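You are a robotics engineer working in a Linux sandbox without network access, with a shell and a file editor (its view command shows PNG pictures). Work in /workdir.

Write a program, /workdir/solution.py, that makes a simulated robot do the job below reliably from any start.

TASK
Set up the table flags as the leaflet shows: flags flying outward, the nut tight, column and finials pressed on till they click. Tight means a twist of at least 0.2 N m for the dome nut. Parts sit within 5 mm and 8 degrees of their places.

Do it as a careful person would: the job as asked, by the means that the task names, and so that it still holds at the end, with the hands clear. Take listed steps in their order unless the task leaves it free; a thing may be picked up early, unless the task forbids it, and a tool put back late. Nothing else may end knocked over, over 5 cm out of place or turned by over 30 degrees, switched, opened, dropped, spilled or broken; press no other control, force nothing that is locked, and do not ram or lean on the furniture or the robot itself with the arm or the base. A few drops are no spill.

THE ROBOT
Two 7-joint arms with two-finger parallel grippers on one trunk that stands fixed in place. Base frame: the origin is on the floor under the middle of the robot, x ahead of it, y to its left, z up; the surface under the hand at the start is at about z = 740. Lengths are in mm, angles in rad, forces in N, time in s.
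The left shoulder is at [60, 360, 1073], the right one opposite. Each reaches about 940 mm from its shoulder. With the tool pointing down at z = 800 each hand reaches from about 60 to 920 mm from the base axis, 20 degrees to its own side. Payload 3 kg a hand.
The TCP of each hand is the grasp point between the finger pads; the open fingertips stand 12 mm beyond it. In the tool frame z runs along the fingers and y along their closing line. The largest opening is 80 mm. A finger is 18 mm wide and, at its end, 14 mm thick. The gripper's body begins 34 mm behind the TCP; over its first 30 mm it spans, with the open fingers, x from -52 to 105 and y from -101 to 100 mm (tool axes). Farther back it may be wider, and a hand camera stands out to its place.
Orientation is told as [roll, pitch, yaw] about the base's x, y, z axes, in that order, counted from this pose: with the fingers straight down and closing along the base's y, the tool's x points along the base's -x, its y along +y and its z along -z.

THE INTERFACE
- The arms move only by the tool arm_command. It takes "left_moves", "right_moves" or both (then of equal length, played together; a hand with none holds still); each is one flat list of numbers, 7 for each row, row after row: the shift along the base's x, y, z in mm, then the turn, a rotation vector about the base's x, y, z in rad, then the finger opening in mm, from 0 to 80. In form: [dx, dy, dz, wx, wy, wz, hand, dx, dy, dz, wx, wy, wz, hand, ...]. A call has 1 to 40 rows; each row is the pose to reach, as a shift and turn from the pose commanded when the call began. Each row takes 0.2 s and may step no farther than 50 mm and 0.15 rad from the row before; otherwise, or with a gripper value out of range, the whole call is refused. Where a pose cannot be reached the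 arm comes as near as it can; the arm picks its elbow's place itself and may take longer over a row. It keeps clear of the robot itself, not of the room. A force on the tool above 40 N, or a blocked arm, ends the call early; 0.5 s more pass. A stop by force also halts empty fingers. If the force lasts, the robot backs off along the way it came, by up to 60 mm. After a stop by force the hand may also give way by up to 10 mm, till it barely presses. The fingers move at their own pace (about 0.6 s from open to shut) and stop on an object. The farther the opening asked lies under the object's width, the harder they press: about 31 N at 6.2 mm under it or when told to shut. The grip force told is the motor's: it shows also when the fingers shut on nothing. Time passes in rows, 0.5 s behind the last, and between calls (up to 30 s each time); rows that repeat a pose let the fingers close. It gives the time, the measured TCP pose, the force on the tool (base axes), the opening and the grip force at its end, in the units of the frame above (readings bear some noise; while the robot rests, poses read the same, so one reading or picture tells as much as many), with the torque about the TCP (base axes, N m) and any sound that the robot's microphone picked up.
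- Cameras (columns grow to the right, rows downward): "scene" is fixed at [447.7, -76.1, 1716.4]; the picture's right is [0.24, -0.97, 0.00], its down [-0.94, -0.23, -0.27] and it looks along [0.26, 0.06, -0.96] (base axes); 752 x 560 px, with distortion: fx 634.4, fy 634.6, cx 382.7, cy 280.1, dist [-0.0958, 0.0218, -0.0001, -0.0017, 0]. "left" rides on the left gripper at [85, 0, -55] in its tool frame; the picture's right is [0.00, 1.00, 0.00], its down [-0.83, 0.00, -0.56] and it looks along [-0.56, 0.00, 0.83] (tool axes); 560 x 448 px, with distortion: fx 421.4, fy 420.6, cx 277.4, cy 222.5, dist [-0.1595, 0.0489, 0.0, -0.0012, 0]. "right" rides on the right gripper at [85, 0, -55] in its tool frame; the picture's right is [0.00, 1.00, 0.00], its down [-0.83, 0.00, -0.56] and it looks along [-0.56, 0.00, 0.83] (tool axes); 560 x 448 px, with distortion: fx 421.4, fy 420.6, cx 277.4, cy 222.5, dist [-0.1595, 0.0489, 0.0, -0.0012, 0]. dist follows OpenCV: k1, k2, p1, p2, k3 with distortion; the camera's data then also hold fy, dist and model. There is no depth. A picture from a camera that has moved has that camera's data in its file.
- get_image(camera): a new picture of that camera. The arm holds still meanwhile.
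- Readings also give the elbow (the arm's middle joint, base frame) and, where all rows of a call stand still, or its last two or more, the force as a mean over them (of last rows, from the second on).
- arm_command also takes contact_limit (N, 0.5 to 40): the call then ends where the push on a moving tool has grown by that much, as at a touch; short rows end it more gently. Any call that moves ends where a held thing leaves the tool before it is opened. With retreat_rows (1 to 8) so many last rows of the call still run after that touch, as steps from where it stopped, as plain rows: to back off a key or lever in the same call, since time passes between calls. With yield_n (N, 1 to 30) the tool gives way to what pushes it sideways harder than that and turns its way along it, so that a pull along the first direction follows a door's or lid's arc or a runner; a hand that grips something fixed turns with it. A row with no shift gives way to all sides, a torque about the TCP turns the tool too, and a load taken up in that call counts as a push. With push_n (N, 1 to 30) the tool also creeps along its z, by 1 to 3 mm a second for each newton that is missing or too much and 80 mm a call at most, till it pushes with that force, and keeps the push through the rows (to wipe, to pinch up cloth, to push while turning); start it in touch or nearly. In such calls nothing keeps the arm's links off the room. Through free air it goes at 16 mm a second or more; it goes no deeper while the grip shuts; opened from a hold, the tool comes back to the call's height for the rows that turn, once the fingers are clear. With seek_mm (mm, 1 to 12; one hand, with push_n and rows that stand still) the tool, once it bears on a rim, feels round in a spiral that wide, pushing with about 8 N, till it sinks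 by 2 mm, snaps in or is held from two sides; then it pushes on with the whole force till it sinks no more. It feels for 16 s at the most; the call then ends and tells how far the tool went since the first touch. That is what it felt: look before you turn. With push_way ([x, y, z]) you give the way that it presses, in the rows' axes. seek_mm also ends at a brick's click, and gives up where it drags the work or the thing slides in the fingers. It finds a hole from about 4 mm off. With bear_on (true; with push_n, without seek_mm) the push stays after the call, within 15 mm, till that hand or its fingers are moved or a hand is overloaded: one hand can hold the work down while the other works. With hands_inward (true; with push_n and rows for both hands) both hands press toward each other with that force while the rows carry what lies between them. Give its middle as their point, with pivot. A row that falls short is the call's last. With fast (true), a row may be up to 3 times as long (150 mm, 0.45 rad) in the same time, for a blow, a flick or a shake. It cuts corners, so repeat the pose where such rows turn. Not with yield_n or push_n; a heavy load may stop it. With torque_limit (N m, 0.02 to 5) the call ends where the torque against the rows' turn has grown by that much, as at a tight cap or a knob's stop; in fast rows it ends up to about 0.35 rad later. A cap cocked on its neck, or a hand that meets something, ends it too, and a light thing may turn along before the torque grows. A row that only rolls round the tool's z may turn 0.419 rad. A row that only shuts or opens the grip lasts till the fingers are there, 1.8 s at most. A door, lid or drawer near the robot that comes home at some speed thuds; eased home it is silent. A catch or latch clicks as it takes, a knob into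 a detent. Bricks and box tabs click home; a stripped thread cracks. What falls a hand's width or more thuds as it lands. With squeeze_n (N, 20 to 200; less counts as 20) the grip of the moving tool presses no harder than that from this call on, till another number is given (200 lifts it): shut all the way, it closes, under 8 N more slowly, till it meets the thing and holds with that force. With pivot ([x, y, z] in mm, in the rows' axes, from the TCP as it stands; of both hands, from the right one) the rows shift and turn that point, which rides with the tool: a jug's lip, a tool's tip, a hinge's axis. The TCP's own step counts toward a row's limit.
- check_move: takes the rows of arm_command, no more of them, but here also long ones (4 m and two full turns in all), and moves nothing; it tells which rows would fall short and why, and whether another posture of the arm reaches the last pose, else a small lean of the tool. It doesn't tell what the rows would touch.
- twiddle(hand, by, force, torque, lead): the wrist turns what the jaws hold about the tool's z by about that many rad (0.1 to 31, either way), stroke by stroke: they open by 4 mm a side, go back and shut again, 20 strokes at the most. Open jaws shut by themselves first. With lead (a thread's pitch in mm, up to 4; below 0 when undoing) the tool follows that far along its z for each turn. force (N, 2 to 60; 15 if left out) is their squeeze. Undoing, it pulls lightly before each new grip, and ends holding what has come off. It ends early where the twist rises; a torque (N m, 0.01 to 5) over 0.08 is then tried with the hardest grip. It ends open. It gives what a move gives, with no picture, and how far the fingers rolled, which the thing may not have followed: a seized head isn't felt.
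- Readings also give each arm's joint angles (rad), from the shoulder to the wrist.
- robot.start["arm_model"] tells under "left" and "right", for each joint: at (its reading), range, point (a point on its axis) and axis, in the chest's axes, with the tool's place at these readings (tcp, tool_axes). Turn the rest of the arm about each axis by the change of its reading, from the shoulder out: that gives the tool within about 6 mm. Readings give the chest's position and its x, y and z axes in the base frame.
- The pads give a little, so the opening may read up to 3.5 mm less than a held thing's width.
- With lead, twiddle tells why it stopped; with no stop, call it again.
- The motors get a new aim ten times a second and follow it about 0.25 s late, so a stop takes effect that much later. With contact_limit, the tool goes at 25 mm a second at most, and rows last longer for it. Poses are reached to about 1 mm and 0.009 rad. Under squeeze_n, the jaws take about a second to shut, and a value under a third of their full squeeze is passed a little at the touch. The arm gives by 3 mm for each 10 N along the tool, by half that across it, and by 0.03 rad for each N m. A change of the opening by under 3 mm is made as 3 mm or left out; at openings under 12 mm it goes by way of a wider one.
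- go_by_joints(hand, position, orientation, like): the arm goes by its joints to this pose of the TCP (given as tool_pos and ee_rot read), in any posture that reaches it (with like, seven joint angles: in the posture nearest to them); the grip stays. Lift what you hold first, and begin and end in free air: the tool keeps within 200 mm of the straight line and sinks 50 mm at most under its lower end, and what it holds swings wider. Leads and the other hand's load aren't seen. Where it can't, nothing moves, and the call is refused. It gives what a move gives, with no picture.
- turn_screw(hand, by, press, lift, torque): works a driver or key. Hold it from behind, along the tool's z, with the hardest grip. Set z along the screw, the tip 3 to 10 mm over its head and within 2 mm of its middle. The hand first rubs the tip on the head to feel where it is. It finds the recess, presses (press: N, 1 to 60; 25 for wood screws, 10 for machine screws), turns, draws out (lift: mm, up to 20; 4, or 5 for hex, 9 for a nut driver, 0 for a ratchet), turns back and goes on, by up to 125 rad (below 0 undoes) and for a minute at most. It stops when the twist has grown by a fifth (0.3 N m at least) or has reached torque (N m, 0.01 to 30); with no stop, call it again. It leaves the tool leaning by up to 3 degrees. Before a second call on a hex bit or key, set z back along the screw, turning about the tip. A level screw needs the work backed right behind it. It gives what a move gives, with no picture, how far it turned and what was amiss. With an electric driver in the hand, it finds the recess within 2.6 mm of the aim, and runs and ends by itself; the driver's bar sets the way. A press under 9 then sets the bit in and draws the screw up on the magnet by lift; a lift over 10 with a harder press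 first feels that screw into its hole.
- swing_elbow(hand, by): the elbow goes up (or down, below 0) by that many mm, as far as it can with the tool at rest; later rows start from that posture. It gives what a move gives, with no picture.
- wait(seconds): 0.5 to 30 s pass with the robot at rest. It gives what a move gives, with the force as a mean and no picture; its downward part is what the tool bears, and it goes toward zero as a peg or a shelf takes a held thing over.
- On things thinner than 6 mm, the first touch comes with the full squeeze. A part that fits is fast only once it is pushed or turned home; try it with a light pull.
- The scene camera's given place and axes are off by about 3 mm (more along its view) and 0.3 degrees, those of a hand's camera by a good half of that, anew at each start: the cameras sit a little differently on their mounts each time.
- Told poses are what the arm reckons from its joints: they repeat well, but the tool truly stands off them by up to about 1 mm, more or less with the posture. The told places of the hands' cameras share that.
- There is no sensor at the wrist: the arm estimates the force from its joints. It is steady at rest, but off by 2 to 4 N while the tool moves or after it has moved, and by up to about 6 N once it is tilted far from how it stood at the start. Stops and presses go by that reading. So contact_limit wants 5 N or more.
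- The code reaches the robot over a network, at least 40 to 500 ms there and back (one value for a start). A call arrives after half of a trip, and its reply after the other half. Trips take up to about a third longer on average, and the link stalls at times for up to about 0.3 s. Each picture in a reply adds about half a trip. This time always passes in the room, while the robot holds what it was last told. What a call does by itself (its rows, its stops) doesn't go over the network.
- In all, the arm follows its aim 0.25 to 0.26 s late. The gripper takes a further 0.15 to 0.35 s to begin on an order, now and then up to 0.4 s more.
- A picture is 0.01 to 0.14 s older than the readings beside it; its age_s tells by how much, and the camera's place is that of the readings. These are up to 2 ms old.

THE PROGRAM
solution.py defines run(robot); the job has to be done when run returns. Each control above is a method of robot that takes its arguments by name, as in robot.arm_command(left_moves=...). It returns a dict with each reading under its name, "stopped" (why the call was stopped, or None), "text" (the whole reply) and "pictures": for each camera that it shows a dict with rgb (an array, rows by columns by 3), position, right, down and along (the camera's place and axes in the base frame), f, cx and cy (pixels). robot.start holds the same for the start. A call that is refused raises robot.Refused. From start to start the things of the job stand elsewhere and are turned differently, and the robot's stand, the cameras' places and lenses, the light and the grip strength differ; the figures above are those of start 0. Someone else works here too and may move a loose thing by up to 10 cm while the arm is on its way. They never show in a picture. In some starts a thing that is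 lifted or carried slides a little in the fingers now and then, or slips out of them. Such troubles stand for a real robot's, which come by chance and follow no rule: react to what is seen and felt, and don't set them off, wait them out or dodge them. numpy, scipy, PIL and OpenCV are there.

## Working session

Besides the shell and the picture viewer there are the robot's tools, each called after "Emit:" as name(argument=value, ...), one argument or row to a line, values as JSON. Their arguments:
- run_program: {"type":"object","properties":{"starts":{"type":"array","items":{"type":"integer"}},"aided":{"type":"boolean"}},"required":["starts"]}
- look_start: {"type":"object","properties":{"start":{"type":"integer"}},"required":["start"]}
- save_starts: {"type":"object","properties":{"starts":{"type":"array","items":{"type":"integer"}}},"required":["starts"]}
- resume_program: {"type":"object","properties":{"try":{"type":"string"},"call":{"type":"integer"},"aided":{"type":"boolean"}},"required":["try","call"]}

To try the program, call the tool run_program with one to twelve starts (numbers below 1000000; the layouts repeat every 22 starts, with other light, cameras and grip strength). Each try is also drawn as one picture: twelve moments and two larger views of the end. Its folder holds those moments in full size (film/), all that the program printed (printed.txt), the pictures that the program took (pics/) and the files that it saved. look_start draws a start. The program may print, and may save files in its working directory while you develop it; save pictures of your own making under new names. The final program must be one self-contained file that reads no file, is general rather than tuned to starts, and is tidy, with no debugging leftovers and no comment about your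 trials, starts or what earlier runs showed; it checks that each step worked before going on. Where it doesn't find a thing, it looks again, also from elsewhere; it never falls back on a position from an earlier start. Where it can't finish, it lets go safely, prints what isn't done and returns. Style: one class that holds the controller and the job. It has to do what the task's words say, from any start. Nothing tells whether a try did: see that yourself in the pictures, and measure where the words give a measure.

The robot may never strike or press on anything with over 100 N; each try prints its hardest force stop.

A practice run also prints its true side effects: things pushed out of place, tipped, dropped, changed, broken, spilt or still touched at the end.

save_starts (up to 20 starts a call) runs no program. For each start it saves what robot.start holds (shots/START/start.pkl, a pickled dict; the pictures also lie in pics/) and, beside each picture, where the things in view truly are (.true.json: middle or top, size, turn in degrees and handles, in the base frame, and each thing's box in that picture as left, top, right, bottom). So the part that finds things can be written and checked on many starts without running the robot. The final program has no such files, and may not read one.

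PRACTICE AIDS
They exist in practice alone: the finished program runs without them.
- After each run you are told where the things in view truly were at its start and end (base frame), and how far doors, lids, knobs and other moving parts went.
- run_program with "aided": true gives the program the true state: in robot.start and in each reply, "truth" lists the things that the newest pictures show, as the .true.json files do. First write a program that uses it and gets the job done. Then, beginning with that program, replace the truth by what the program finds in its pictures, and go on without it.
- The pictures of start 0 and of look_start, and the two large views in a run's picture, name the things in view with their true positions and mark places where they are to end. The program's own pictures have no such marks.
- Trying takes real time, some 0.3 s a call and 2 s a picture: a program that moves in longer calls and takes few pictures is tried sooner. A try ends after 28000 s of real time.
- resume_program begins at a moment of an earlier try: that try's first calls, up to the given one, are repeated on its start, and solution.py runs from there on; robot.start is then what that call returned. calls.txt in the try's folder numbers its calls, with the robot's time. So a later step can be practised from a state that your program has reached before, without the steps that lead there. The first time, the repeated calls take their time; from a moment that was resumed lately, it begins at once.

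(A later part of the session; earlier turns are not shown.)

```bash
cd /workdir && wc -l runs/045_start210/log.txt && grep -v "^.* send\| call " runs/045_start210/log.txt | cut -c1-190 | head -150; cat devlib.py | head -120
```

```text
673 runs/045_start210/log.txt
[0 p0 t0] survey()
[0 p0 t0] sweep()
DROPS {np.str_('nut'): 83.68011684356458, np.str_('column'): 177.7751626640468}
    [3 p0 t6] set_fingers(left, 80) -> None  [-0.1, -1.7, -0.7] 0.02 80.0 0.0 [ 510.2  300.7 1090.4]
    [5 p1 t10] set_fingers(left, 80) -> None  [0.4, -0.1, -0.1] 0.01 80.0 0.1 [ 509.6   69.5 1089. ]
    [8 p2 t22] set_fingers(left, 80) -> None  [0.3, -2.0, -0.7] 0.33 80.0 0.1 [ 789.9   70.  1090.7]
    [10 p3 t25] set_fingers(left, 80) -> None  [0.2, -2.9, -0.1] 0.26 80.0 0.0 [ 790.1  269.7 1090.6]
    [17 p4 t44] set_fingers(right, 80) -> None  [0.5, -1.6, 0.7] 0.0 80.0 0.1 [ 509.9 -299.9 1089.8]
    [19 p5 t48] set_fingers(right, 80) -> None  [-0.5, -2.0, -2.3] -0.09 80.0 0.0 [ 510.3  -70.3 1090.3]
    [22 p6 t60] set_fingers(right, 80) -> None  [0.7, 0.3, 0.1] 0.0 80.0 0.0 [ 789.3  -70.5 1089.6]
    [24 p7 t63] set_fingers(right, 80) -> None  [2.7, 0.3, -0.4] 0.07 80.0 0.0 [ 790.5 -270.8 1090.2]
    [25 p8 t63] locate(leaflet, [rec,rec]) -> True 3.5s
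    [25 p8 t63] locate(base, [rec,rec]) -> True 5.7s base s=0.63 err [ 0.5 -0.1 -0. ] 0.6
    [25 p8 t63] locate(left flag, [rec,rec]) -> True 1.8s left flag s=0.70 err [0.6 0.4 0.5] -0.4
    [25 p8 t63] locate(right flag, [rec,rec]) -> True 1.2s right flag s=0.54 err [0.9 0.4 0.5] -0.6
    [25 p8 t63] locate(left holder, [rec,rec]) -> True 
    [25 p8 t63] locate(right holder, [rec,rec]) -> True  right holder s=0.56 err [ 1.1 -0.2  0.3] 0.0
    [25 p8 t63] locate(leaflet, [rec,rec]) -> True 3.7s
    [25 p8 t63] locate(base, [rec,rec]) -> True 6.4s base s=0.65 err [ 0.5  0.2 -0. ] 0.6
    [25 p8 t63] locate(left holder, [rec,rec]) -> True 5.0s
    [25 p8 t63] locate(right holder, [rec,rec]) -> True 3.0s right holder s=0.59 err [ 1.1 -0.3  0.3] 0.2
    [25 p8 t63] refresh(left flag, [rec,rec]) -> True  left flag s=0.70 err [0.7 0.5 0.5] -0.5
    [25 p8 t63] refresh(right flag, [rec,rec]) -> True  right flag s=0.57 err [ 1.  -0.3  0.5] -0.1
    [25 p8 t63] locate(left pole, [rec,rec]) -> True  left pole s=0.45 err [ 0.7  1.2 -0. ] -0.1
    [25 p8 t63] locate(right pole, [rec,rec]) -> True  right pole s=0.34 err [ 0.9 -0.8 -0.1] 0.2
    [25 p8 t63] locate(sign, [rec,rec]) -> True  sign s=0.58 err [ 0.4 -0.  -0. ] -0.2
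    [25 p8 t63] locate(yoke, [rec,rec]) -> True 1.1s yoke s=0.71 err [ 0.9 -1.3  0.3] 0.4
    [25 p8 t63] locate(left finial, [rec,rec]) -> True  left finial s=0.47 err [ 0.7 -1.   0.3] -0.5
    [25 p8 t63] locate(right finial, [rec,rec]) -> True  right finial s=0.45 err [ 0.8 -0.   0.3] -0.3
    [25 p8 t63] locate(nut, [rec,rec]) -> True  nut s=0.30 err [ 0.9  0.3 -0. ] -0.4
    [25 p8 t63] locate(column, [rec,rec]) -> True  column s=0.32 err [ 1.3 -0.  -0. ] 1.1
    [25 p8 t63] choose_site() -> [710.  -89.4 740. ]/-75 4.4s
[25 p8 t63] set_aside(nut)
[25 p8 t63] pick(nut, plan(right,14.3,tilt 5))
[25 p8 t63] take_hold(nut, plan(right,14.3,tilt 5))
    [25 p8 t63] set_fingers(right, 41) -> None  [2.4, 0.2, -0.8] 0.13 41.0 0.1 [ 790.1 -269.9 1089.9]
    [30 p9 t102] refresh(nut, [rec]) -> True  nut s=0.34 err [1.7 0.1 0. ] 0.1
    [30 p9 t102] feel(right, [ 832.5 -155.5  774.2]/15, 10, 4) -> False  [-0.1, -1.5, -0.2] 0.14 41.0 0.0 [ 831.8 -155.4  773.7]
    [32 p10 t105] refresh(nut, [rec,rec]) -> True  nut s=0.28 err [1.7 0.  0. ] -0.1
    [32 p10 t105] feel(right, [ 834.2 -155.1  754.3]/15, 10, 4) -> False  [1.2, -0.7, 0.7] 0.16 41.0 0.0 [ 834.6 -155.1  753.8]
    [33 p10 t107] set_fingers(right, 0) -> None  [1.1, -0.7, 0.8] 0.16 25.0 41.1 [ 834.5 -155.1  753.8]
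    [34 p10 t109] feel(right, [ 834.5 -155.1  765.8]/15, 20, 3) -> False  [-0.8, 0.2, 0.1] -0.01 25.0 41.0 [ 834.2 -155.1  766.2]
[35 p10 t111] put_down(right, nut, [ 645. -360.  740.]/0)
DROP nut [ 837.7 -157.1  865.7]
   ! 38 ['heard: thud']
PRINT the nut slipped out of the fingers
    [39 p10 t119] set_fingers(right, 16) -> None  [0.4, -0.3, -0.4] -0.04 16.0 0.1 [ 837.3 -156.6  869.2]
    [40 p10 t120] feel(right, [ 833.5 -157.1  914. ]/15, 10, 5) -> False  [0.7, -1.4, -0.6] -0.08 16.0 0.1 [ 833.1 -157.2  914.7]
[41 p10 t123] survey()
[41 p10 t123] sweep()
    [47 p10 t141] set_fingers(left, 80) -> None  [-1.3, -0.4, 0.8] -0.01 80.0 0.1 [ 549.9  239.9 1089.7]
    [49 p11 t145] set_fingers(left, 80) -> None  [0.0, -0.2, 2.1] -0.12 80.0 0.0 [ 549.9   10.  1090.4]
    [52 p12 t157] set_fingers(left, 80) -> None  [0.1, -1.2, 0.7] 0.38 80.0 0.0 [ 750.1   10.2 1090. ]
    [54 p13 t160] set_fingers(left, 80) -> None  [1.2, -2.0, 0.4] 0.25 80.0 0.1 [ 749.9  210.  1090. ]
    [62 p14 t180] set_fingers(right, 80) -> None  [0.5, 0.3, 0.8] 0.04 80.0 0.0 [ 550.5 -240.6 1089.1]
    [65 p15 t186] set_fingers(right, 80) -> None  [1.0, -1.0, -0.1] 0.02 80.0 0.1 [ 549.2   -9.4 1090.7]
    [68 p16 t198] set_fingers(right, 80) -> None  [1.0, 0.8, -0.4] 0.07 80.0 0.1 [ 750.3   -9.9 1089.2]
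    [70 p17 t201] set_fingers(right, 80) -> None  [-0.3, 0.8, -1.4] 0.01 80.0 0.0 [ 749.8 -210.4 1090.9]
    [71 p18 t201] locate(leaflet, [rec,rec]) -> True 3.3s
    [71 p18 t201] locate(base, [rec,rec]) -> True 6.3s base s=0.67 err [ 0.8  0.5 -0. ] 0.8
    [71 p18 t201] locate(left holder, [rec,rec]) -> True 4.7s
    [71 p18 t201] locate(right holder, [rec,rec]) -> True 3.1s right holder s=0.61 err [ 1.4 -0.   0.3] 0.2
    [71 p18 t201] refresh(left flag, [rec,rec]) -> True  left flag s=0.74 err [0.6 0.3 0.5] -0.2
    [71 p18 t201] refresh(right flag, [rec,rec]) -> True  right flag s=0.63 err [ 1.6 -0.2  0.5] 0.2
    [71 p18 t201] refresh(left pole, [rec,rec]) -> True  left pole s=0.52 err [ 0.7  1.2 -0. ] -0.1
    [71 p18 t201] refresh(right pole, [rec,rec]) -> True  right pole s=0.40 err [ 1.2 -0.5 -0.1] 0.2
    [71 p18 t201] refresh(sign, [rec,rec]) -> True  sign s=0.58 err [ 0.3 -0.1 -0. ] -0.1
    [71 p18 t201] refresh(yoke, [rec,rec]) -> True  yoke s=0.70 err [ 1.1 -1.4  0.3] 0.5
    [71 p18 t201] refresh(left finial, [rec,rec]) -> True  left finial s=0.50 err [1.1 0.2 0.3] 0.2
    [71 p18 t201] refresh(right finial, [rec,rec]) -> True  right finial s=0.48 err [ 1.1 -0.7  0.3] 0.2
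    [71 p18 t201] refresh(column, [rec,rec]) -> True  column s=0.36 err [ 1.1 -0.1 -0. ] 1.5
[71 p18 t201] views_of([ 829.7 -198.3  761.8], 136.36, [nut])
    [73 p18 t238] set_fingers(right, 80) -> None  [-0.5, -1.4, 0.8] 0.3 80.0 0.2 [ 810.2 -164.8  820.4]
    [77 p19 t252] set_fingers(right, 80) -> None  [-1.1, 0.3, -0.1] 0.1 80.0 0.0 [ 811.7 -166.3  876.2]
    [71 p18 t201] find_again(nut, [rec,rec]) -> True 44.1s nut s=0.29 err [-2.7 -2.1 -2.3] -0.0
[78 p20 t252] hold_out(nut)
[78 p20 t252] set_aside(nut)
[78 p20 t252] pick(nut, plan(right,61.8,tilt 150))
[78 p20 t252] take_hold(nut, plan(right,61.8,tilt 150))
    [78 p20 t252] set_fingers(right, 36) -> None  [-0.8, 0.2, -0.2] 0.08 35.6 0.1 [ 811.3 -165.5  876. ]
    [84 p21 t299] refresh(nut, [rec]) -> True  nut s=0.55 err [-2.3 -2.2 -2.3] -0.4
    [84 p21 t299] feel(right, [ 826.7 -184.9  782.2]/-73, 10, 4) -> False  [-0.2, 0.6, 0.3] 0.2 35.6 0.1 [ 826.2 -184.8  782.5]
    [86 p22 t302] refresh(nut, [rec,rec]) -> True  nut s=0.34 err [-2.4 -2.2 -2.3] -0.1
    [86 p22 t302] feel(right, [ 829.1 -193.3  764.2]/-73, 10, 4) -> False  [-0.9, 2.6, 3.7] 0.32 35.5 0.0 [ 829.7 -192.3  766.6]
    [87 p22 t305] set_fingers(right, 0) -> None  [0.8, 0.6, 4.5] 0.26 24.2 41.2 [ 829.9 -192.9  766.4]
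    [88 p22 t307] feel(right, [ 829.9 -192.9  778.4]/-73, 20, 3) -> False  [-0.6, -0.1, -0.2] 0.27 24.2 40.6 [ 829.5 -193.4  775.6]
[89 p22 t308] put_down(right, nut, [ 637.1 -315.   757.5]/-180)
   ! 95 ["stopped in row 10 (right hand): the force on the tool changed by as much as was asked; the commanded pose now lies on the row's line, as far along as the tool got"]
    [94 p22 t327] feel(right, [ 634.2 -315.   742.7]/180, 7, 1.50) -> True  [1.4, -0.5, 2.2] 0.1 24.1 41.3 [ 634.3 -314.8  769.1]
[95 p22 t330] let_go(right, 36, [ 615.7 -314.7  810.1]/180)
    [95 p22 t330] set_fingers(right, 36) -> None  [1.5, -0.5, 1.9] 0.09 36.1 0.0 [ 634.3 -314.8  769.1]
    [98 p23 t334] refresh(nut, [rec]) -> True  nut s=0.53 err [-1.  -0.6  1.6] -0.2
[98 p23 t334] hold_out(nut)
[98 p23 t334] pick(nut, plan(right,5.2,tilt 100))
[98 p23 t334] take_hold(nut, plan(right,5.2,tilt 100))
    [98 p23 t334] set_fingers(right, 36) -> None  [2.3, -0.3, -0.8] 0.05 36.1 0.0 [ 614.7 -314.1  809.6]
    [100 p24 t349] refresh(nut, [rec]) -> True  nut s=0.16 err [ 1.5 -0.5  1.6] -0.3
    [100 p24 t349] feel(right, [ 650.5 -313.6  783.5]/-173, 10, 4) -> False  [0.9, -0.4, 0.8] -0.12 36.1 0.1 [ 651.2 -314.   783.2]
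    [102 p25 t352] refresh(nut, [rec,rec]) -> False  nut s=0.11 err [ 1.5 -0.5  1.6] -0.3
PRINT the nut is not where it was
[103 p25 t355] survey()
[103 p25 t355] sweep()
    [106 p25 t363] set_fingers(left, 80) -> None  [-0.4, 0.6, 0.5] 0.02 80.0 0.0 [ 509.9  369.9 1090. ]
    [108 p26 t366] set_fingers(left, 80) -> None  [-0.6, -0.4, 1.9] 0.02 80.0 0.1 [ 510.   139.5 1089.7]
    [111 p27 t378] set_fingers(left, 80) -> None  [-0.3, -1.3, 0.1] 0.32 80.0 0.1 [ 790.1  141.6 1090.6]
    [113 p28 t382] set_fingers(left, 80) -> None  [0.1, -2.0, 0.8] 0.45 80.0 0.1 [ 790.   339.4 1089.5]
    [120 p29 t400] set_fingers(right, 80) -> None  [0.6, -0.7, -0.2] 0.01 80.0 0.0 [ 510.  -370.2 1089.5]
    [123 p30 t406] set_fingers(right, 80) -> None  [0.8, -0.9, -0.4] 0.02 80.0 0.0 [ 510.1 -139.7 1089.8]
    [126 p31 t418] set_fingers(right, 80) -> None  [2.5, -0.2, 0.9] 0.22 80.0 0.0 [ 790.3 -141.4 1089.6]
    [128 p32 t421] set_fingers(right, 80) -> None  [-0.2, -0.1, -1.0] 0.1 80.0 0.1 [ 789.4 -340.6 1089.6]
    [129 p33 t421] locate(leaflet, [rec,rec]) -> True 3.9s
    [129 p33 t421] locate(base, [rec,rec]) -> True 5.3s base s=0.67 err [ 0.6  0.1 -0. ] 0.7
    [129 p33 t421] locate(left holder, [rec,rec]) -> True 4.5s
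    [129 p33 t421] locate(right holder, [rec,rec]) -> True 2.9s right holder s=0.60 err [ 1.1 -1.   0.3] 0.4
    [129 p33 t421] refresh(left flag, [rec,rec]) -> True  left flag s=0.69 err [0.7 0.  0.5] -0.5
    [129 p33 t421] refresh(right flag, [rec,rec]) -> True  right flag s=0.63 err [ 0.5 -1.3  0.5] 0.4
    [129 p33 t421] refresh(left pole, [rec,rec]) -> True  left pole s=0.42 err [ 0.9  1.3 -0. ] -0.1
    [129 p33 t421] refresh(right pole, [rec,rec]) -> True  right pole s=0.45 err [ 0.9  0.  -0.1] 0.2
    [129 p33 t421] refresh(sign, [rec,rec]) -> True  sign s=0.57 err [ 0.5 -0.  -0. ] -0.4
    [129 p33 t421] refresh(yoke, [rec,rec]) -> True  yoke s=0.71 err [ 0.9 -1.5  0.3] 0.6
    [129 p33 t421] refresh(left finial, [rec,rec]) -> True  left finial s=0.48 err [1.2 0.  0.3] -0.0
    [129 p33 t421] refresh(right finial, [rec,rec]) -> True  right finial s=0.47 err [ 0.3 -1.2  0.3] -0.3
    [129 p33 t421] refresh(column, [rec,rec]) -> True  column s=0.30 err [ 1.4 -0.  -0. ] 1.0
[129 p33 t421] views_of([ 647.6 -314.6  759.7], 136.36, [nut])
    [131 p33 t461] set_fingers(right, 80) -> None  [0.1, -1.3, 1.2] 0.14 80.0 0.1 [ 669.3 -315.2  826.6]
    [133 p34 t467] set_fingers(right, 80) -> None  [0.2, -1.3, 1.2] 0.1 80.0 0.0 [ 647.5 -292.5  827.3]
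    [129 p33 t421] find_again(nut, [rec,rec]) -> True 34.9s nut s=0.25 err [-1.6 -0.8  6.5] 0.4
[134 p35 t467] set_aside(left finial)
[134 p35 t467] pick(left finial, plan(left,0.1,tilt 0))
[134 p35 t467] take_hold(left finial, plan(left,0.1,tilt 0))
    [136 p35 t504] set_fingers(left, 29) -> None  [-0.8, -1.8, 1.3] 0.1 29.2 0.1 [ 379.9  362.3 1089.7]
    [139 p36 t511] refresh(left finial, [rec]) -> True  left finial s=0.62 err [0.1 1.5 0.3] -0.1
    [139 p36 t511] feel(left, [643.1  16.5 775. ]/154, 10, 4) -> False  [-0.6, -0.8, 1.2] 0.12 29.2 0.1 [643.   16.3 774.1]
    [141 p37 t514] refresh(left finial, [rec,rec]) -> True  left finial s=0.56 err [-0.1  1.6  0.3] 0.3
    [141 p37 t514] feel(left, [642.9  16.6 755. ]/154, 10, 4) -> False  [0.6, -1.3, 1.2] -0.01 29.2 0.1 [643.5  16.7 755. ]
    [142 p37 t516] set_fingers(left, 0) -> None  [0.4, -1.4, 1.2] -0.09 12.4 40.9 [643.3  16.5 755.6]
    [143 p37 t518] feel(left, [643.3  16.5 767.6]/154, 20, 3) -> False  [0.3, -0.3, -0.2] 0.02 12.4 41.1 [642.5  16.9 767.3]
[144 p37 t520] put_down(left, left finial, [585. 195. 740.]/-15)
   ! 148 ["stopped in row 11 (left hand): the force on the tool changed by as much as was asked; the commanded pose now lies on the row's line, as far along as the tool got"]
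    [147 p37 t528] feel(left, [585.3 194.9 730.6]/165, 7, 1.50) -> True  [0.0, -0.2, 1.1] 0.0 12.4 41.0 [585.2 194.6 755.6]
[148 p37 t532] let_go(left, 29, [585.5 194.6 800.6]/165)
    [148 p37 t532] set_fingers(left, 29) -> None  [-0.1, -0.3, 0.8] -0.01 29.4 0.0 [585.2 194.6 755.5]
    [151 p38 t536] refresh(left finial, [rec]) -> True  left finial s=0.54 err [-0.7  0.9  0.3] 0.3
[151 p38 t536] place_base()
[151 p38 t536] pick(base, plan(right,5.0,tilt 0))
[151 p38 t536] take_hold(base, plan(right,5.0,tilt 0))
    [153 p38 t542] set_fingers(right, 26) -> None  [0.4, 0.1, 0.2] 0.04 25.8 0.1 [ 380.2 -359.9 1089.8]
    [156 p39 t550] refresh(base, [rec]) -> True  base s=0.56 err [-0.3 -0.3 -0. ] 0.6
    [156 p39 t550] feel(right, [760.6 -25.  791.5]/-149, 10, 4) -> False  [-0.7, 0.5, 0.7] 0.21 25.8 0.1 [761.2 -25.1 791.6]
    [158 p40 t553] refresh(base, [rec,rec]) -> True  base s=0.54 err [-0.3 -0.1 -0. ] 0.6
# development only: true poses from the aids
def true_poses(truth):
    out = {}
    names = {'flag stand base': ('base', (0, 0, 16)), 'two socket yoke': ('yoke', (0, 0, 20.3)), 'flag pole': ('pole', (0, 0, 95)),
             'blue flag': ('left flag', (55, 0, 37.5)), 'red flag': ('right flag', (55, 0, 37.5)), 'welcome sign': ('sign', (0, 0, 18)),
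             'square column': ('column', (0, 0, 33)), 'dome nut': ('nut', (0, 0, 10)), 'spear finial': ('finial', (0, 0, 15.3)),
             'flag holder': ('holder', (0, 0, 23.3))}
    seen = set()
    for t in truth or []:
        if t['name'] in names and (t['name'], tuple(t['centre'])) not in seen:
            seen.add((t['name'], tuple(t['centre'])))
            n, c = names[t['name']]
            out.setdefault(n, []).append(shift(*t['centre']) @ turn(z=t['yaw']) @ inv(shift(*c)))
    return out
def true_of(tp, name, near=None):
    c = tp.get(name) or tp.get(name.split()[-1]) or []
    if not c: return None
    if near is not None: return min(c, key=lambda p: norm(p[:3, 3] - near[:3, 3]))
    return max(c, key=lambda p: p[1, 3] * SIDE.get(name.split()[0], 1))
CENTRES = dict(base=(0,0,16), yoke=(0,0,20.3), pole=(0,0,95), flag=(55,0,37.5), sign=(0,0,18), column=(0,0,33), nut=(0,0,10), finial=(0,0,15.3), holder=(0,0,23.3))
```

```bash
cd /workdir && grep -E "nut|PRINT" runs/045_start210/log.txt | sed -n '30,200p' | cut -c1-150
```

```text
    [191 p48 t638] refresh(nut, [rec,rec]) -> True  nut s=0.55 err [-1.4 -1.4  6.5] -0.0
PRINT the column slipped out of the fingers
    [248 p61 t785] refresh(nut, [rec,rec]) -> True  nut s=0.50 err [-1.3 -1.5  6.5] 0.3
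[307 p73 t970] install(nut)
[307 p73 t970] pick(nut, plan(right,3.8,tilt 0))
[307 p73 t970] take_hold(nut, plan(right,3.8,tilt 0))
    [311 p74 t981] refresh(nut, [rec]) -> True  nut s=0.57 err [-1.6 -0.3  6.5] 0.3
    [313 p75 t984] refresh(nut, [rec,rec]) -> True  nut s=0.48 err [-1.5 -0.3  6.5] -0.3
[316 p75 t990] insert(right, nut, [-0. -0.  0.]/180)
    [321 p76 t1006] refit_grip(right, nut, [rec]) -> True  nut s=0.20 err [0.3 0.1 4. ] 0.5 [1.2, 0.7, -0.1] 0.02 24.4 41.1 [758.3 -79.8 851.8]
    [324 p77 t1011] refit_grip(right, nut, [rec]) -> False  nut s=0.32 err [ 0.8 -1.2  4.6] -0.0 [1.3, -0.5, 0.2] 0.12 24.4 40.7 [692.6 -98.1 857. ]
    [324 p77 t1011] refit_grip(right, nut, [rec,rec]) -> False  nut s=0.22 err [ 0.7 -1.1  4.5] -0.2 [1.3, -0.5, 0.2] 0.12 24.4 40.7 [692.6 -98.1 857.
PRINT the nut has slid in the fingers
[328 p79 t1027] install(nut)
[328 p79 t1027] set_aside(nut)
[328 p79 t1027] pick(nut, plan(right,0.0,tilt 14))
[328 p79 t1027] put_down(right, nut, [ 615. -240.  740.]/15)
    [333 p80 t1044] refresh(nut, [rec]) -> True  nut s=0.28 err [ 1.  0. -0.] -0.1
[333 p80 t1044] install(nut)
[333 p80 t1044] pick(nut, plan(right,3.8,tilt 0))
[333 p80 t1044] take_hold(nut, plan(right,3.8,tilt 0))
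    [335 p81 t1046] refresh(nut, [rec]) -> False  nut s=0.08 err [ 1.  0. -0.] -0.1
PRINT the nut is not where it was
[362 p89 t1114] views_of([ 614.2 -241.4  749.8], 136.36, [nut])
    [362 p89 t1114] find_again(nut, [rec,rec]) -> True 16.2s nut s=0.24 err [ 0.2 -0.6 -0.4] 0.2
[367 p91 t1154] hold_out(nut)
[367 p91 t1154] set_aside(nut)
[367 p91 t1154] pick(nut, plan(right,37.4,tilt 120))
[367 p91 t1154] take_hold(nut, plan(right,37.4,tilt 120))
    [371 p92 t1194] refresh(nut, [rec]) -> True  nut s=0.41 err [ 0.2 -0.9 -0.4] -0.2
    [373 p93 t1196] refresh(nut, [rec,rec]) -> True  nut s=0.34 err [ 0.1 -0.8 -0.4] 0.4
[376 p93 t1203] put_down(right, nut, [ 606.9 -246.9  753.1]/90)
    [383 p94 t1225] refresh(nut, [rec]) -> True  nut s=0.18 err [ 2.8 -2.8  0.1] -0.1
[383 p94 t1225] hold_out(nut)
[383 p94 t1225] pick(nut, plan(right,1.4,tilt 90))
[383 p94 t1225] take_hold(nut, plan(right,1.4,tilt 90))
    [385 p95 t1239] refresh(nut, [rec]) -> True  nut s=0.19 err [ 1.2 -1.6  0.1] 0.5
    [387 p96 t1242] refresh(nut, [rec,rec]) -> True  nut s=0.14 err [ 1.4 -1.8  0.1] -0.4
PRINT the nut slipped out of the fingers
[419 p104 t1323] views_of([ 594.  -230.5  749.8], 136.36, [nut])
    [419 p104 t1323] find_again(nut, [rec,rec]) -> True 37.4s nut s=0.39 err [3.1 0.8 1.2] -0.2
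[424 p106 t1365] hold_out(nut)
[424 p106 t1365] pick(nut, plan(right,5.5,tilt 100))
[424 p106 t1365] take_hold(nut, plan(right,5.5,tilt 100))
    [427 p107 t1402] refresh(nut, [rec]) -> True  nut s=0.15 err [2.7 1.  1.2] -0.3
    [429 p108 t1406] refresh(nut, [rec,rec]) -> False  nut s=0.13 err [2.7 1.  1.2] -0.3
PRINT the nut is not where it was
[457 p116 t1476] views_of([ 594.4 -230.5  749.8], 136.36, [nut])
    [457 p116 t1476] find_again(nut, [rec,rec]) -> True 38.1s nut s=0.40 err [1.7 2.6 1.6] -0.1
[462 p118 t1519] hold_out(nut)
[462 p118 t1519] pick(nut, plan(right,2.2,tilt 90))
[462 p118 t1519] take_hold(nut, plan(right,2.2,tilt 90))
    [465 p119 t1556] refresh(nut, [rec]) -> True  nut s=0.49 err [1.9 2.4 1.6] 0.1
    [467 p120 t1558] refresh(nut, [rec,rec]) -> True  nut s=0.38 err [2.1 2.4 1.6] 0.3
PRINT the nut slipped out of the fingers
[499 p128 t1639] views_of([ 573.4 -146.1  749.8], 136.36, [nut])
    [499 p128 t1639] find_again(nut, [rec,rec]) -> True 22.6s nut s=0.28 err [-1.4 -1.8  1.2] -0.1
[503 p130 t1673] install(nut)
[503 p130 t1673] pick(nut, plan(right,6.2,tilt 0))
[503 p130 t1673] take_hold(nut, plan(right,6.2,tilt 0))
    [506 p131 t1699] refresh(nut, [rec]) -> True  nut s=0.14 err [-2.2 -3.2  1.2] -0.4
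    [508 p132 t1702] refresh(nut, [rec,rec]) -> False  nut s=0.11 err [-2.2 -3.2  1.2] -0.4
PRINT the nut is not where it was
[536 p140 t1773] views_of([ 573.4 -147.3  749.8], 136.36, [nut])
    [536 p140 t1773] find_again(nut, [rec,rec]) -> True 23.7s nut s=0.25 err [-1.7 -1.9  1.2] 0.4
[540 p142 t1809] install(nut)
[540 p142 t1809] pick(nut, plan(right,6.4,tilt 0))
[540 p142 t1809] take_hold(nut, plan(right,6.4,tilt 0))
    [544 p143 t1838] refresh(nut, [rec]) -> True  nut s=0.17 err [-1.1 -1.9  1.2] 0.0
    [546 p144 t1840] refresh(nut, [rec,rec]) -> True  nut s=0.18 err [-1.2 -2.   1.2] -0.3
[549 p144 t1847] insert(right, nut, [ 0. -0.  0.]/180)
    [553 p145 t1854] refit_grip(right, nut, [rec]) -> False  nut s=0.06 err [-0.8 -3.   1.1] 0.1 [0.8, -1.2, -1.8] 0.03 26.3 40.9 [756.6 -77.3 851.3]
    [556 p146 t1859] refit_grip(right, nut, [rec]) -> False  nut s=0.06 err [-0.3 -2.5  0.9] 0.1 [2.1, -0.9, 0.1] 0.06 26.3 41.2 [690.3 -95.1 850.4]
    [556 p146 t1859] refit_grip(right, nut, [rec,rec]) -> False  nut s=0.05 err [-0.2 -2.6  1. ] 0.0 [2.1, -0.9, 0.1] 0.06 26.3 41.2 [690.3 -95.1 850.
    [549 p144 t1847] line_up(right, nut, [ 0. -0.  0.]/180) -> [724.3 -87.6 815. ]/105 2.2s [2.1, -0.9, 0.1] 0.06 26.3 41.2 [690.3 -95.1 850.4]
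    [556 p146 t1859] lower(right, nut, [724.3 -87.6 815. ]/105) -> 13.82  [2.7, 0.5, -1.3] 0.03 26.3 40.9 [724.4 -87.  842.2]
    [560 p146 t1871] press(right, nut, [724.3 -87.6 815. ]/105, 8) -> False  [1.9, -0.4, 14.6] 0.02 26.2 41.2 [724.9 -85.9 840.2]
    [573 p147 t1884] refit_grip(right, nut, [rec]) -> False  nut s=0.01 err [-1.4 -2.9  1.3] 0.1 [2.2, -0.3, -1.9] -0.05 26.2 41.1 [721.7 -88.1 845.4]
    [573 p147 t1884] lower(right, nut, [723.9 -86.3 815. ]/105) -> 13.51  [0.1, 0.6, 0.3] 0.05 26.2 41.2 [724.6 -85.3 841.6]
    [577 p147 t1892] press(right, nut, [723.9 -86.3 815. ]/105, 8) -> False  [-1.3, -0.6, 10.6] 0.09 26.2 40.8 [724.7 -85.1 841.3]
    [587 p148 t1902] refit_grip(right, nut, [rec]) -> False  nut s=0.01 err [-1.7 -2.5  0.7] -0.4 [2.0, -0.7, -0.6] -0.04 26.2 41.4 [722.3 -85.9 845.8
    [587 p148 t1902] lower(right, nut, [724.6 -88.8 815. ]/105) -> 12.64  [0.5, -1.1, 0.4] 0.03 26.2 41.3 [725.2 -88.2 840.7]
    [591 p148 t1909] press(right, nut, [724.6 -88.8 815. ]/105, 8) -> False  [0.4, -0.7, 9.8] 0.05 26.2 41.2 [726.6 -88.1 840.5]
    [601 p149 t1920] refit_grip(right, nut, [rec]) -> False  nut s=0.00 err [-1.3 -3.2  0.7] -0.3 [1.9, -0.5, -0.2] 0.06 26.2 40.9 [722.8 -88.4 844.7]
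    [601 p149 t1920] lower(right, nut, [723.  -87.9 815. ]/105) -> 12.56  [0.3, -1.8, 0.0] 0.16 26.2 41.3 [723.5 -87.6 840.6]
    [605 p149 t1927] press(right, nut, [723.  -87.9 815. ]/105, 8) -> False  [-0.2, -1.7, 9.1] 0.13 26.2 40.9 [725.  -86.5 840.2]
    [614 p150 t1936] refit_grip(right, nut, [rec]) -> False  nut s=0.00 err [-0.9 -3.   0.6] -0.3 [2.0, -0.9, -0.5] 0.06 26.2 40.7 [722.1 -87.2 846.7]
    [614 p150 t1936] lower(right, nut, [725.5 -87.2 815. ]/105) -> 12.49  [1.3, -0.2, 1.6] 0.19 26.2 41.0 [726.  -86.3 840.6]
    [618 p150 t1943] press(right, nut, [725.5 -87.2 815. ]/105, 8) -> False  [0.1, -0.4, 10.1] 0.15 26.2 41.1 [727.1 -86.3 840.1]
    [627 p151 t1952] refit_grip(right, nut, [rec]) -> False  nut s=0.00 err [-0.9 -3.5  0.4] -0.0 [1.3, -1.4, -2.1] 0.14 26.2 40.9 [724.2 -86.7 846.5]
    [629 p152 t1956] refit_grip(right, nut, [rec]) -> False  nut s=-0.00 err [-1.8 -3.   0.4] -0.5 [1.6, 0.4, -0.9] 0.09 26.2 41.4 [757.3 -78.4 851.4]
    [631 p153 t1959] refit_grip(right, nut, [rec]) -> False  nut s=0.01 err [-1.  -2.9  0.5] 0.1 [1.5, -1.8, -1.7] -0.01 26.2 41.0 [692.  -95.4 851.5]
    [631 p153 t1959] refit_grip(right, nut, [rec,rec]) -> False  nut s=0.01 err [-1.1 -3.   0.6] 0.2 [1.5, -1.8, -1.7] -0.01 26.2 41.0 [692.  -95.4 85
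    [627 p151 t1952] line_up(right, nut, [ 0. -0.  0.]/180) -> [724.3 -87.7 815. ]/105 2.3s [1.5, -1.8, -1.7] -0.01 26.2 41.0 [692.  -95.4 851.5]
    [631 p153 t1959] lower(right, nut, [724.3 -87.7 815. ]/105) -> 12.30  [1.3, -1.6, 1.3] -0.04 26.2 41.3 [725.5 -86.8 840.2]
    [635 p153 t1971] press(right, nut, [724.3 -87.7 815. ]/105, 8) -> False  [0.1, -1.4, 10.0] -0.06 26.2 41.1 [725.6 -86.5 839.9]
    [644 p154 t1980] refit_grip(right, nut, [rec]) -> False  nut s=0.01 err [-1.4 -2.6  0.7] 0.1 [0.2, 0.0, -1.1] -0.08 26.2 41.1 [723.4 -87.9 846.7]
    [644 p154 t1980] lower(right, nut, [723.6 -85.  815. ]/105) -> 12.38  [0.4, -1.1, 1.0] 0.0 26.2 41.2 [723.9 -84.  840.4]
    [648 p154 t1988] press(right, nut, [723.6 -85.  815. ]/105, 8) -> False  [-1.3, -1.5, 10.5] 0.0 26.1 40.9 [725.1 -83.5 840.1]
    [657 p155 t1996] refit_grip(right, nut, [rec]) -> False  nut s=-0.00 err [-1.5 -3.3  0.7] -0.1 [1.4, -0.6, -3.6] 0.05 26.1 41.0 [721.4 -84.7 844.7
    [657 p155 t1996] lower(right, nut, [725.  -90.3 815. ]/105) -> 12.16  [0.8, -2.2, 1.0] 0.08 26.1 41.2 [725.  -89.5 840.2]
    [661 p155 t2004] press(right, nut, [725.  -90.3 815. ]/105, 8) -> False  [0.0, -2.6, 8.8] 0.08 26.1 40.9 [725.7 -89.1 839.9]
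    [669 p156 t2012] refit_grip(right, nut, [rec]) -> False  nut s=-0.01 err [-1.1 -2.9  1.1] -0.0 [1.7, -1.3, -1.3] 0.05 26.1 41.4 [723.8 -90.3 847.1
    [669 p156 t2012] lower(right, nut, [723.2 -83.4 815. ]/105) -> 11.97  [0.5, -1.0, 0.5] 0.05 26.1 40.9 [723.4 -82.3 840. ]
    [673 p156 t2020] press(right, nut, [723.2 -83.4 815. ]/105, 8) -> False  [0.4, -1.6, 9.1] 0.04 26.1 41.5 [724.2 -82.  839.7]
    [682 p157 t2029] refit_grip(right, nut, [rec]) -> False  nut s=-0.01 err [-0.9 -2.7  0.3] 0.4 [0.0, 0.1, -1.0] 0.07 26.1 41.3 [722.  -83.2 846.3]
    [682 p157 t2029] lower(right, nut, [725.5 -91.9 815. ]/105) -> 12.53  [0.2, -0.4, 0.4] 0.06 26.1 41.0 [725.4 -91.2 840.5]
    [686 p157 t2036] press(right, nut, [725.5 -91.9 815. ]/105, 8) -> False  [0.2, -0.4, 7.0] 0.05 26.1 40.9 [726.  -90.8 840.3]
    [692 p158 t2043] refit_grip(right, nut, [rec]) -> False  nut s=-0.01 err [-1.3 -2.5  0.5] -0.0 [-1.2, -1.3, -1.9] 0.03 26.1 41.0 [724.6 -92.  848.
    [694 p159 t2046] refit_grip(right, nut, [rec]) -> False  nut s=-0.01 err [-1.2 -3.   0.4] -0.0 [1.0, 0.8, -1.4] 0.09 26.1 40.7 [756.6 -78.6 851.4]
    [696 p160 t2050] refit_grip(right, nut, [rec]) -> False  nut s=0.00 err [-0.8 -2.6  0.9] -0.0 [0.8, -1.2, -0.2] 0.23 26.1 41.1 [692.1 -96.1 850.8]
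    [696 p160 t2050] refit_grip(right, nut, [rec,rec]) -> False  nut s=0.00 err [-0.9 -2.6  1. ] 0.0 [0.8, -1.2, -0.2] 0.23 26.1 41.1 [692.1 -96.1 850
    [692 p158 t2043] line_up(right, nut, [ 0. -0.  0.]/180) -> [724.3 -87.6 815. ]/105 2.2s [0.8, -1.2, -0.2] 0.23 26.1 41.1 [692.1 -96.1 850.8]
    [696 p160 t2050] lower(right, nut, [722.5 -86.5 815. ]/105) -> 12.57  [0.2, -2.1, -0.5] 0.08 26.1 41.0 [722.4 -86.2 840.4]
    [700 p160 t2061] press(right, nut, [722.5 -86.5 815. ]/105, 8) -> False  [0.0, -1.7, 9.4] 0.07 26.1 41.3 [723.4 -85.7 840.2]
    [709 p161 t2070] refit_grip(right, nut, [rec]) -> False  nut s=0.00 err [-1.7 -3.4  0.3] -0.1 [1.2, 0.0, -3.1] 0.05 26.1 41.4 [721.2 -86.9 846.3]
    [709 p161 t2070] lower(right, nut, [726.2 -88.7 815. ]/105) -> 12.52  [1.9, 0.4, -1.3] 0.17 26.1 41.2 [726.5 -88.4 840.5]
    [713 p161 t2077] press(right, nut, [726.2 -88.7 815. ]/105, 8) -> False  [1.1, 0.3, 6.4] 0.18 26.1 40.8 [726.8 -88.  840.3]
    [721 p162 t2085] refit_grip(right, nut, [rec]) -> False  nut s=-0.01 err [-1.5 -3.3  0.8] -0.0 [1.6, 0.1, -2.3] 0.23 26.1 41.5 [725.3 -88.8 846.8]
    [721 p162 t2085] lower(right, nut, [722.7 -81.5 815. ]/105) -> 11.82  [1.1, -0.9, 0.6] 0.18 26.1 40.9 [723.2 -81.  839.8]
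    [725 p162 t2093] press(right, nut, [722.7 -81.5 815. ]/105, 8) -> False  [2.0, -1.3, 7.5] 0.17 26.1 41.3 [723.3 -79.2 839.3]
    [733 p163 t2101] refit_grip(right, nut, [rec]) -> True  nut s=0.10 err [-1.4 -3.4  2.9] -0.2 [1.7, -0.8, -1.7] 0.04 26.1 40.9 [722.3 -82.1 847.1]
PRINT the nut has slid in the fingers
[738 p165 t2117] install(nut)
[738 p165 t2117] set_aside(nut)
[738 p165 t2117] pick(nut, plan(right,13.2,tilt 11))
[738 p165 t2117] put_down(right, nut, [ 585. -210.  740.]/15)
    [743 p166 t2133] refresh(nut, [rec]) -> True  nut s=0.15 err [-1.9  2.6 -3. ] -0.1
[743 p166 t2133] install(nut)
[743 p166 t2133] pick(nut, plan(right,3.8,tilt 0))
[743 p166 t2133] take_hold(nut, plan(right,3.8,tilt 0))
    [745 p167 t2136] refresh(nut, [rec]) -> True  nut s=0.16 err [-3.1  2.5 -3. ] 0.4
    [747 p168 t2139] refresh(nut, [rec,rec]) -> False  nut s=0.11 err [-3.1  2.5 -3. ] 0.4
PRINT the nut is not where it was
PRINT Not done: the nut is not fitted, the left pole is not fitted, the right pole is not fitted, the left flag is not fitted, the right flag is not f
```

```bash
cd /workdir && cat ov.py; cat src/b_shapes.py | sed -n 1,135p
```

```text
from off import *
# usage: ov.py RUN ids [names] : overlays with the poses as they stood at the next picture
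def setup(d):
    P=pickle.load(open(d+'/pics.pkl','rb')); f=Fake(); f.start=P[0]['state']; job=FlagStandJob(f)
    V=[load(job,q) for q in P[:8]]
    for h in HANDS: job.calibrate(h,[v for v in V if v.hand==h])
    return job,P,V
def at(job,P,i,nxt=1):
    q=P[i]; v=load(job,q); n=P[min(max(i+nxt,8),len(P)-1)]
    for k,t in job.things.items(): t.pose=(q if k in(q['held'],n['held']) else n)['poses'][k]
    return v
if __name__=='__main__':
    d=glob.glob('runs/'+sys.argv[1]+'*')[-1]; job,P,V=setup(d); ims=[]
    for x in eval(sys.argv[2]):
        i,names=(x,None) if isinstance(x,int) else (x[0],x[1:])
        v=at(job,P,i); im=overlay(job,v,[(t,t.pose) for t in job.known() if not names or t.name in names],int(sys.argv[4]),bool(names),1.3)
        cv2.putText(im,f"{i} {P[i]['tag']}",(4,14),0,.5,(0,255,255)); ims.append(im)
    mont(ims,int(sys.argv[3]),'v/a.png')
    # ------------------------------------------------------------------ shapes

    @staticmethod
    def solid(rings, pose=SAME, colour=None):
        """A convex solid through a stack of rings of points, with its faces and edges."""
        rings = carry(pose, rings)
        levels, n = rings.shape[:2]
        corners = rings.reshape(-1, 3)
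        sides = list(product(range(levels - 1), range(n)))
        quads = [(k * n + i, k * n + (i + 1) % n, (k + 1) * n + (i + 1) % n, (k + 1) * n + i) for k, i in sides]
        quads += [tuple(k * n + j * n // 4 + n // 8 for j in range(4)) for k in (0, levels - 1)]
        quads = corners[np.array(quads)]
        normals = unit(np.cross(quads[:, 2] - quads[:, 0], quads[:, 3] - quads[:, 1]))
        normals *= np.sign(((quads[:, 0] - corners.mean(0)) * normals).sum(1))[:, None]
        edges = [(k * n + i, (k + 1) * n + i, k * n + i, k * n + (i - 1) % n) for k, i in sides]
        edges += [(k * n + i, k * n + (i + 1) % n, (k - 1) * n + i if k else len(sides),
                   k * n + i if k < levels - 1 else len(sides) + 1) for k, i in product(range(levels), range(n))]
        edges = np.array(edges)
        return Record(corners=corners, quads=quads, normals=normals, levels=(normals * quads[:, 0]).sum(1),
                      edges=edges, sharp=(normals[edges[:, 2]] * normals[edges[:, 3]]).sum(1) < 0.8,
                      middle=corners.mean(0), radius=norm(corners - corners.mean(0), axis=1).max(), colour=colour)

    def block(self, levels, pose=SAME, colour=None):
        """A stack of rectangles, each given as (z, half length, half width)."""
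        return self.solid([[(a, b, z), (-a, b, z), (-a, -b, z), (a, -b, z)] for z, a, b in levels], pose, colour)

    def lathe(self, levels, pose=SAME, colour=None):
        """A stack of circles, each given as (z, radius)."""
        a = np.radians(np.arange(0, 360, 15))
        return self.solid([np.c_[r * np.cos(a), r * np.sin(a), np.full(len(a), z)] for z, r in levels], pose, colour)

    def plate(self, levels, x, y, colour):
        """A stack of rectangles with round corners about (x, y) and its mirror images, each given as (z, radius)."""
        a = np.radians(np.concatenate([np.linspace(0, 90, 6) + 90 * k for k in range(4)]))
        centres = np.repeat([(x, y, 0), (-x, y, 0), (-x, -y, 0), (x, -y, 0)], 6, 0)
        return self.solid([centres + np.c_[r * np.cos(a), r * np.sin(a), np.full(len(a), z)] for z, r in levels],
                          colour=colour)

    @staticmethod
    def skin(solid, gap):
        """Points spread over a solid's surface."""
        points = [solid.corners]
        for a, b, c, d in solid.quads:
            u = np.linspace(0, 1, int(norm(b - a) / gap) + 2)[:, None, None]
            v = np.linspace(0, 1, int(norm(d - a) / gap) + 2)[None, :, None]
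            points.append(((a + u * (b - a)) * (1 - v) + (d + u * (c - d)) * v).reshape(-1, 3))
        points = np.concatenate(points)
        return points[np.unique(np.round(points / (0.6 * gap)), axis=0, return_index=True)[1]]

    def inner_points(self, solid):
        """A few points well inside a solid, at which pictures show its colour."""
        points = spread(self.skin(solid, np.clip(solid.radius / 12, 3, 14)), 4 + solid.radius // 8)
        return solid.middle + (0.85 if solid.radius > 50 else 0.6) * (points - solid.middle)

    def make_things(self):
        """The things on the table by name, with their shapes and as yet without poses."""
        block, lathe, slot = self.block, self.lathe, BASE_SEATS["sign"]
        socket = [turn(z=a) @ shift(44, 0, 1.7) @ turn(y=12) for a in (0, 180)]
        shapes = {
            "base": [self.plate([(0, 8), (16.6, 8), (17.6, 7.6), (18, 6.6)], 77, 42, "grey"),
                     block([(0, 5, 5), (12.4, 5, 5), (14, 3.7, 3.7)], BASE_SEATS["column"])]
                    + [block([(0, 44.9, 1.9), (7, 44.9, 1.9), (10.5, 44.9, 0.9)], slot @ shift(y=y), "gold")
                       for y in (-5.4, 5.4)]
                    + [block([(0, 1.9, 3.5), (7, 1.9, 3.5), (10.5, 0.9, 3.5)], slot @ shift(x)) for x in (-42.8, 42.8)],
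            "column": [block([(0, 9.8, 9.8), (44.6, 9.8, 9.8)]),
                       block([(44.6, 5, 5), (53.9, 5, 5), (55.8, 3.5, 3.5)], colour="silver"),
                       lathe([(55.8, 2.9), (64.5, 2.9), (66, 2)], colour="silver")],
            "yoke": [block([(0, 37.7, 10), (11.5, 37.7, 10)], colour="gold"),
                     block([(11, 5.2, 5.2), (11.55, 5.2, 5.2)])]
                    + [lathe([(0, 8.4), (37.6, 8.4)], pose, "gold") for pose in socket],
            "nut": [lathe([(0, 13.1), (11.7, 13.1)]), lathe([(11.7, 13.1), (18, 8.5), (19.6, 1)], colour="silver")],
            "sign": [block([(0, 40, 3), (36, 40, 3)], colour="pale")],
            "leaflet": [block([(0, 210, 96.5), (265, 210, 1)])]}
        for hand, colour in zip(HANDS, ("blue", "red")):
            shapes[hand + " finial"] = [lathe([(0, 6.9), (12.4, 6.9), (14.5, 4.5)], colour="gold"),
                                        lathe([(14.5, 4.5), (19.3, 6.7), (31.3, 0.8)], colour="gold")]
            shapes[hand + " pole"] = [lathe([(88, 6.5), (COLLAR_TOP, 6.5)], colour="gold"),
                                      lathe([(0, 3), (POLE_SHOULDER, 3)], colour="silver"),
                                      lathe([(POLE_SHOULDER, 2), (189.6, 2)])]
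            shapes[hand + " flag"] = [lathe([(0, 6), (75, 6)], colour=colour),
                                      block([(0, 55, 1.5), (75, 55, 1.5)], shift(61), colour)]
            shapes[hand + " holder"] = [block([(0, 75, 70), (12, 75, 70)], colour="beech"),
                                        lathe([(0, 9), (24, 9)], HOLDER_SOCKET[hand]),
                                        lathe([(0, 2.5), (35, 2.5)], HOLDER_PIN[hand])]
        shapes["left holder"] += [block([(0, 30, 2.5), (10, 30, 2.5)], HOLDER_SLOT @ shift(y=y)) for y in (-6, 6)]
        shapes["nut"][0].sharp[:24:2] = True  # its knurl
        things = {}
        for name, solids in shapes.items():
            points = np.concatenate([self.skin(s, np.clip(s.radius / 9, 6, 18)) for s in solids])
            middle = (points.min(0) + points.max(0)) / 2
            boxes = np.array([(s.corners.min(0), s.corners.max(0)) for s in solids])
            marks = [(s.colour, self.inner_points(s)) for s in solids if s.colour]
            kind = name.split()[-1]
            things[name] = Record(name=name, kind=kind, solids=solids, boxes=boxes, points=points, marks=marks,
                                  middle=middle, radius=norm(points - middle, axis=1).max(),
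                                  period=PERIOD.get(kind, 360), enough=LEAST_SCORE.get(kind, 0.25),
                                  pose=None, score=0, on=None, grip=None, taken=None, fitted=False, lost_at=None,
                                  tries=0, moves=0, nudges=0)
        things["leaflet"].marks = [("pale", grid(x=(200, 40))[:, :3] + [0, -92, 12])]
        things["sign"].marks = [(colour, grid(x=(32, 8))[:, :3] + z * UP)
                                for colour, z in (("blue", 4.5), ("pale", 13), ("pale", 32))]
        return things

    @staticmethod
    def hidden(solids, points, eye):
        """Which of the points the solids hide from the eye."""
        result = np.zeros(len(points), bool)
        rays = unit(points - eye)
        for solid in solids:
            near = ~result & (norm(np.cross(rays, solid.middle - eye), axis=1) < solid.radius)
            if near.any():
                a = points[near] @ solid.normals.T - solid.levels + 0.04
                b = eye @ solid.normals.T - solid.levels + 0.04
                t = a / np.where(a == b, 1e-9, a - b)
                enters, leaves = np.where(a > 0, t, 0).max(1), np.where(b > 0, t, 1).min(1)
                result[near] = ~((a > 0) & (b > 0)).any(1) & (enters < leaves)
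        return result

    def outline(self, solids, eye, gap):
        """Points on the edges that show from the eye, with their directions and weights."""
        starts, spans = [], []
        for solid in solids:
            front = solid.normals @ eye > solid.levels
            one, other = front[solid.edges[:, 2]], front[solid.edges[:, 3]]
            edges = solid.edges[(one != other) | (solid.sharp & one)]
            starts.append(solid.corners[edges[:, 0]])
            spans.append(solid.corners[edges[:, 1]] - starts[-1])
        starts, spans = np.concatenate(starts), np.concatenate(spans)
        seen = norm(np.cross(spans, unit(starts - eye)), axis=1) / gap
        counts = np.maximum(1, np.round(seen)).astype(int)
        edge = np.repeat(np.arange(len(counts)), counts)
        along = (np.arange(len(edge)) - (np.cumsum(counts) - counts)[edge] + 0.5) / counts[edge]
        points = starts[edge] + spans[edge] * along[:, None]
        keep = ~self.hidden(solids, points, eye)
        return points[keep], unit(spans)[edge][keep], (seen / counts)[edge][keep]
```

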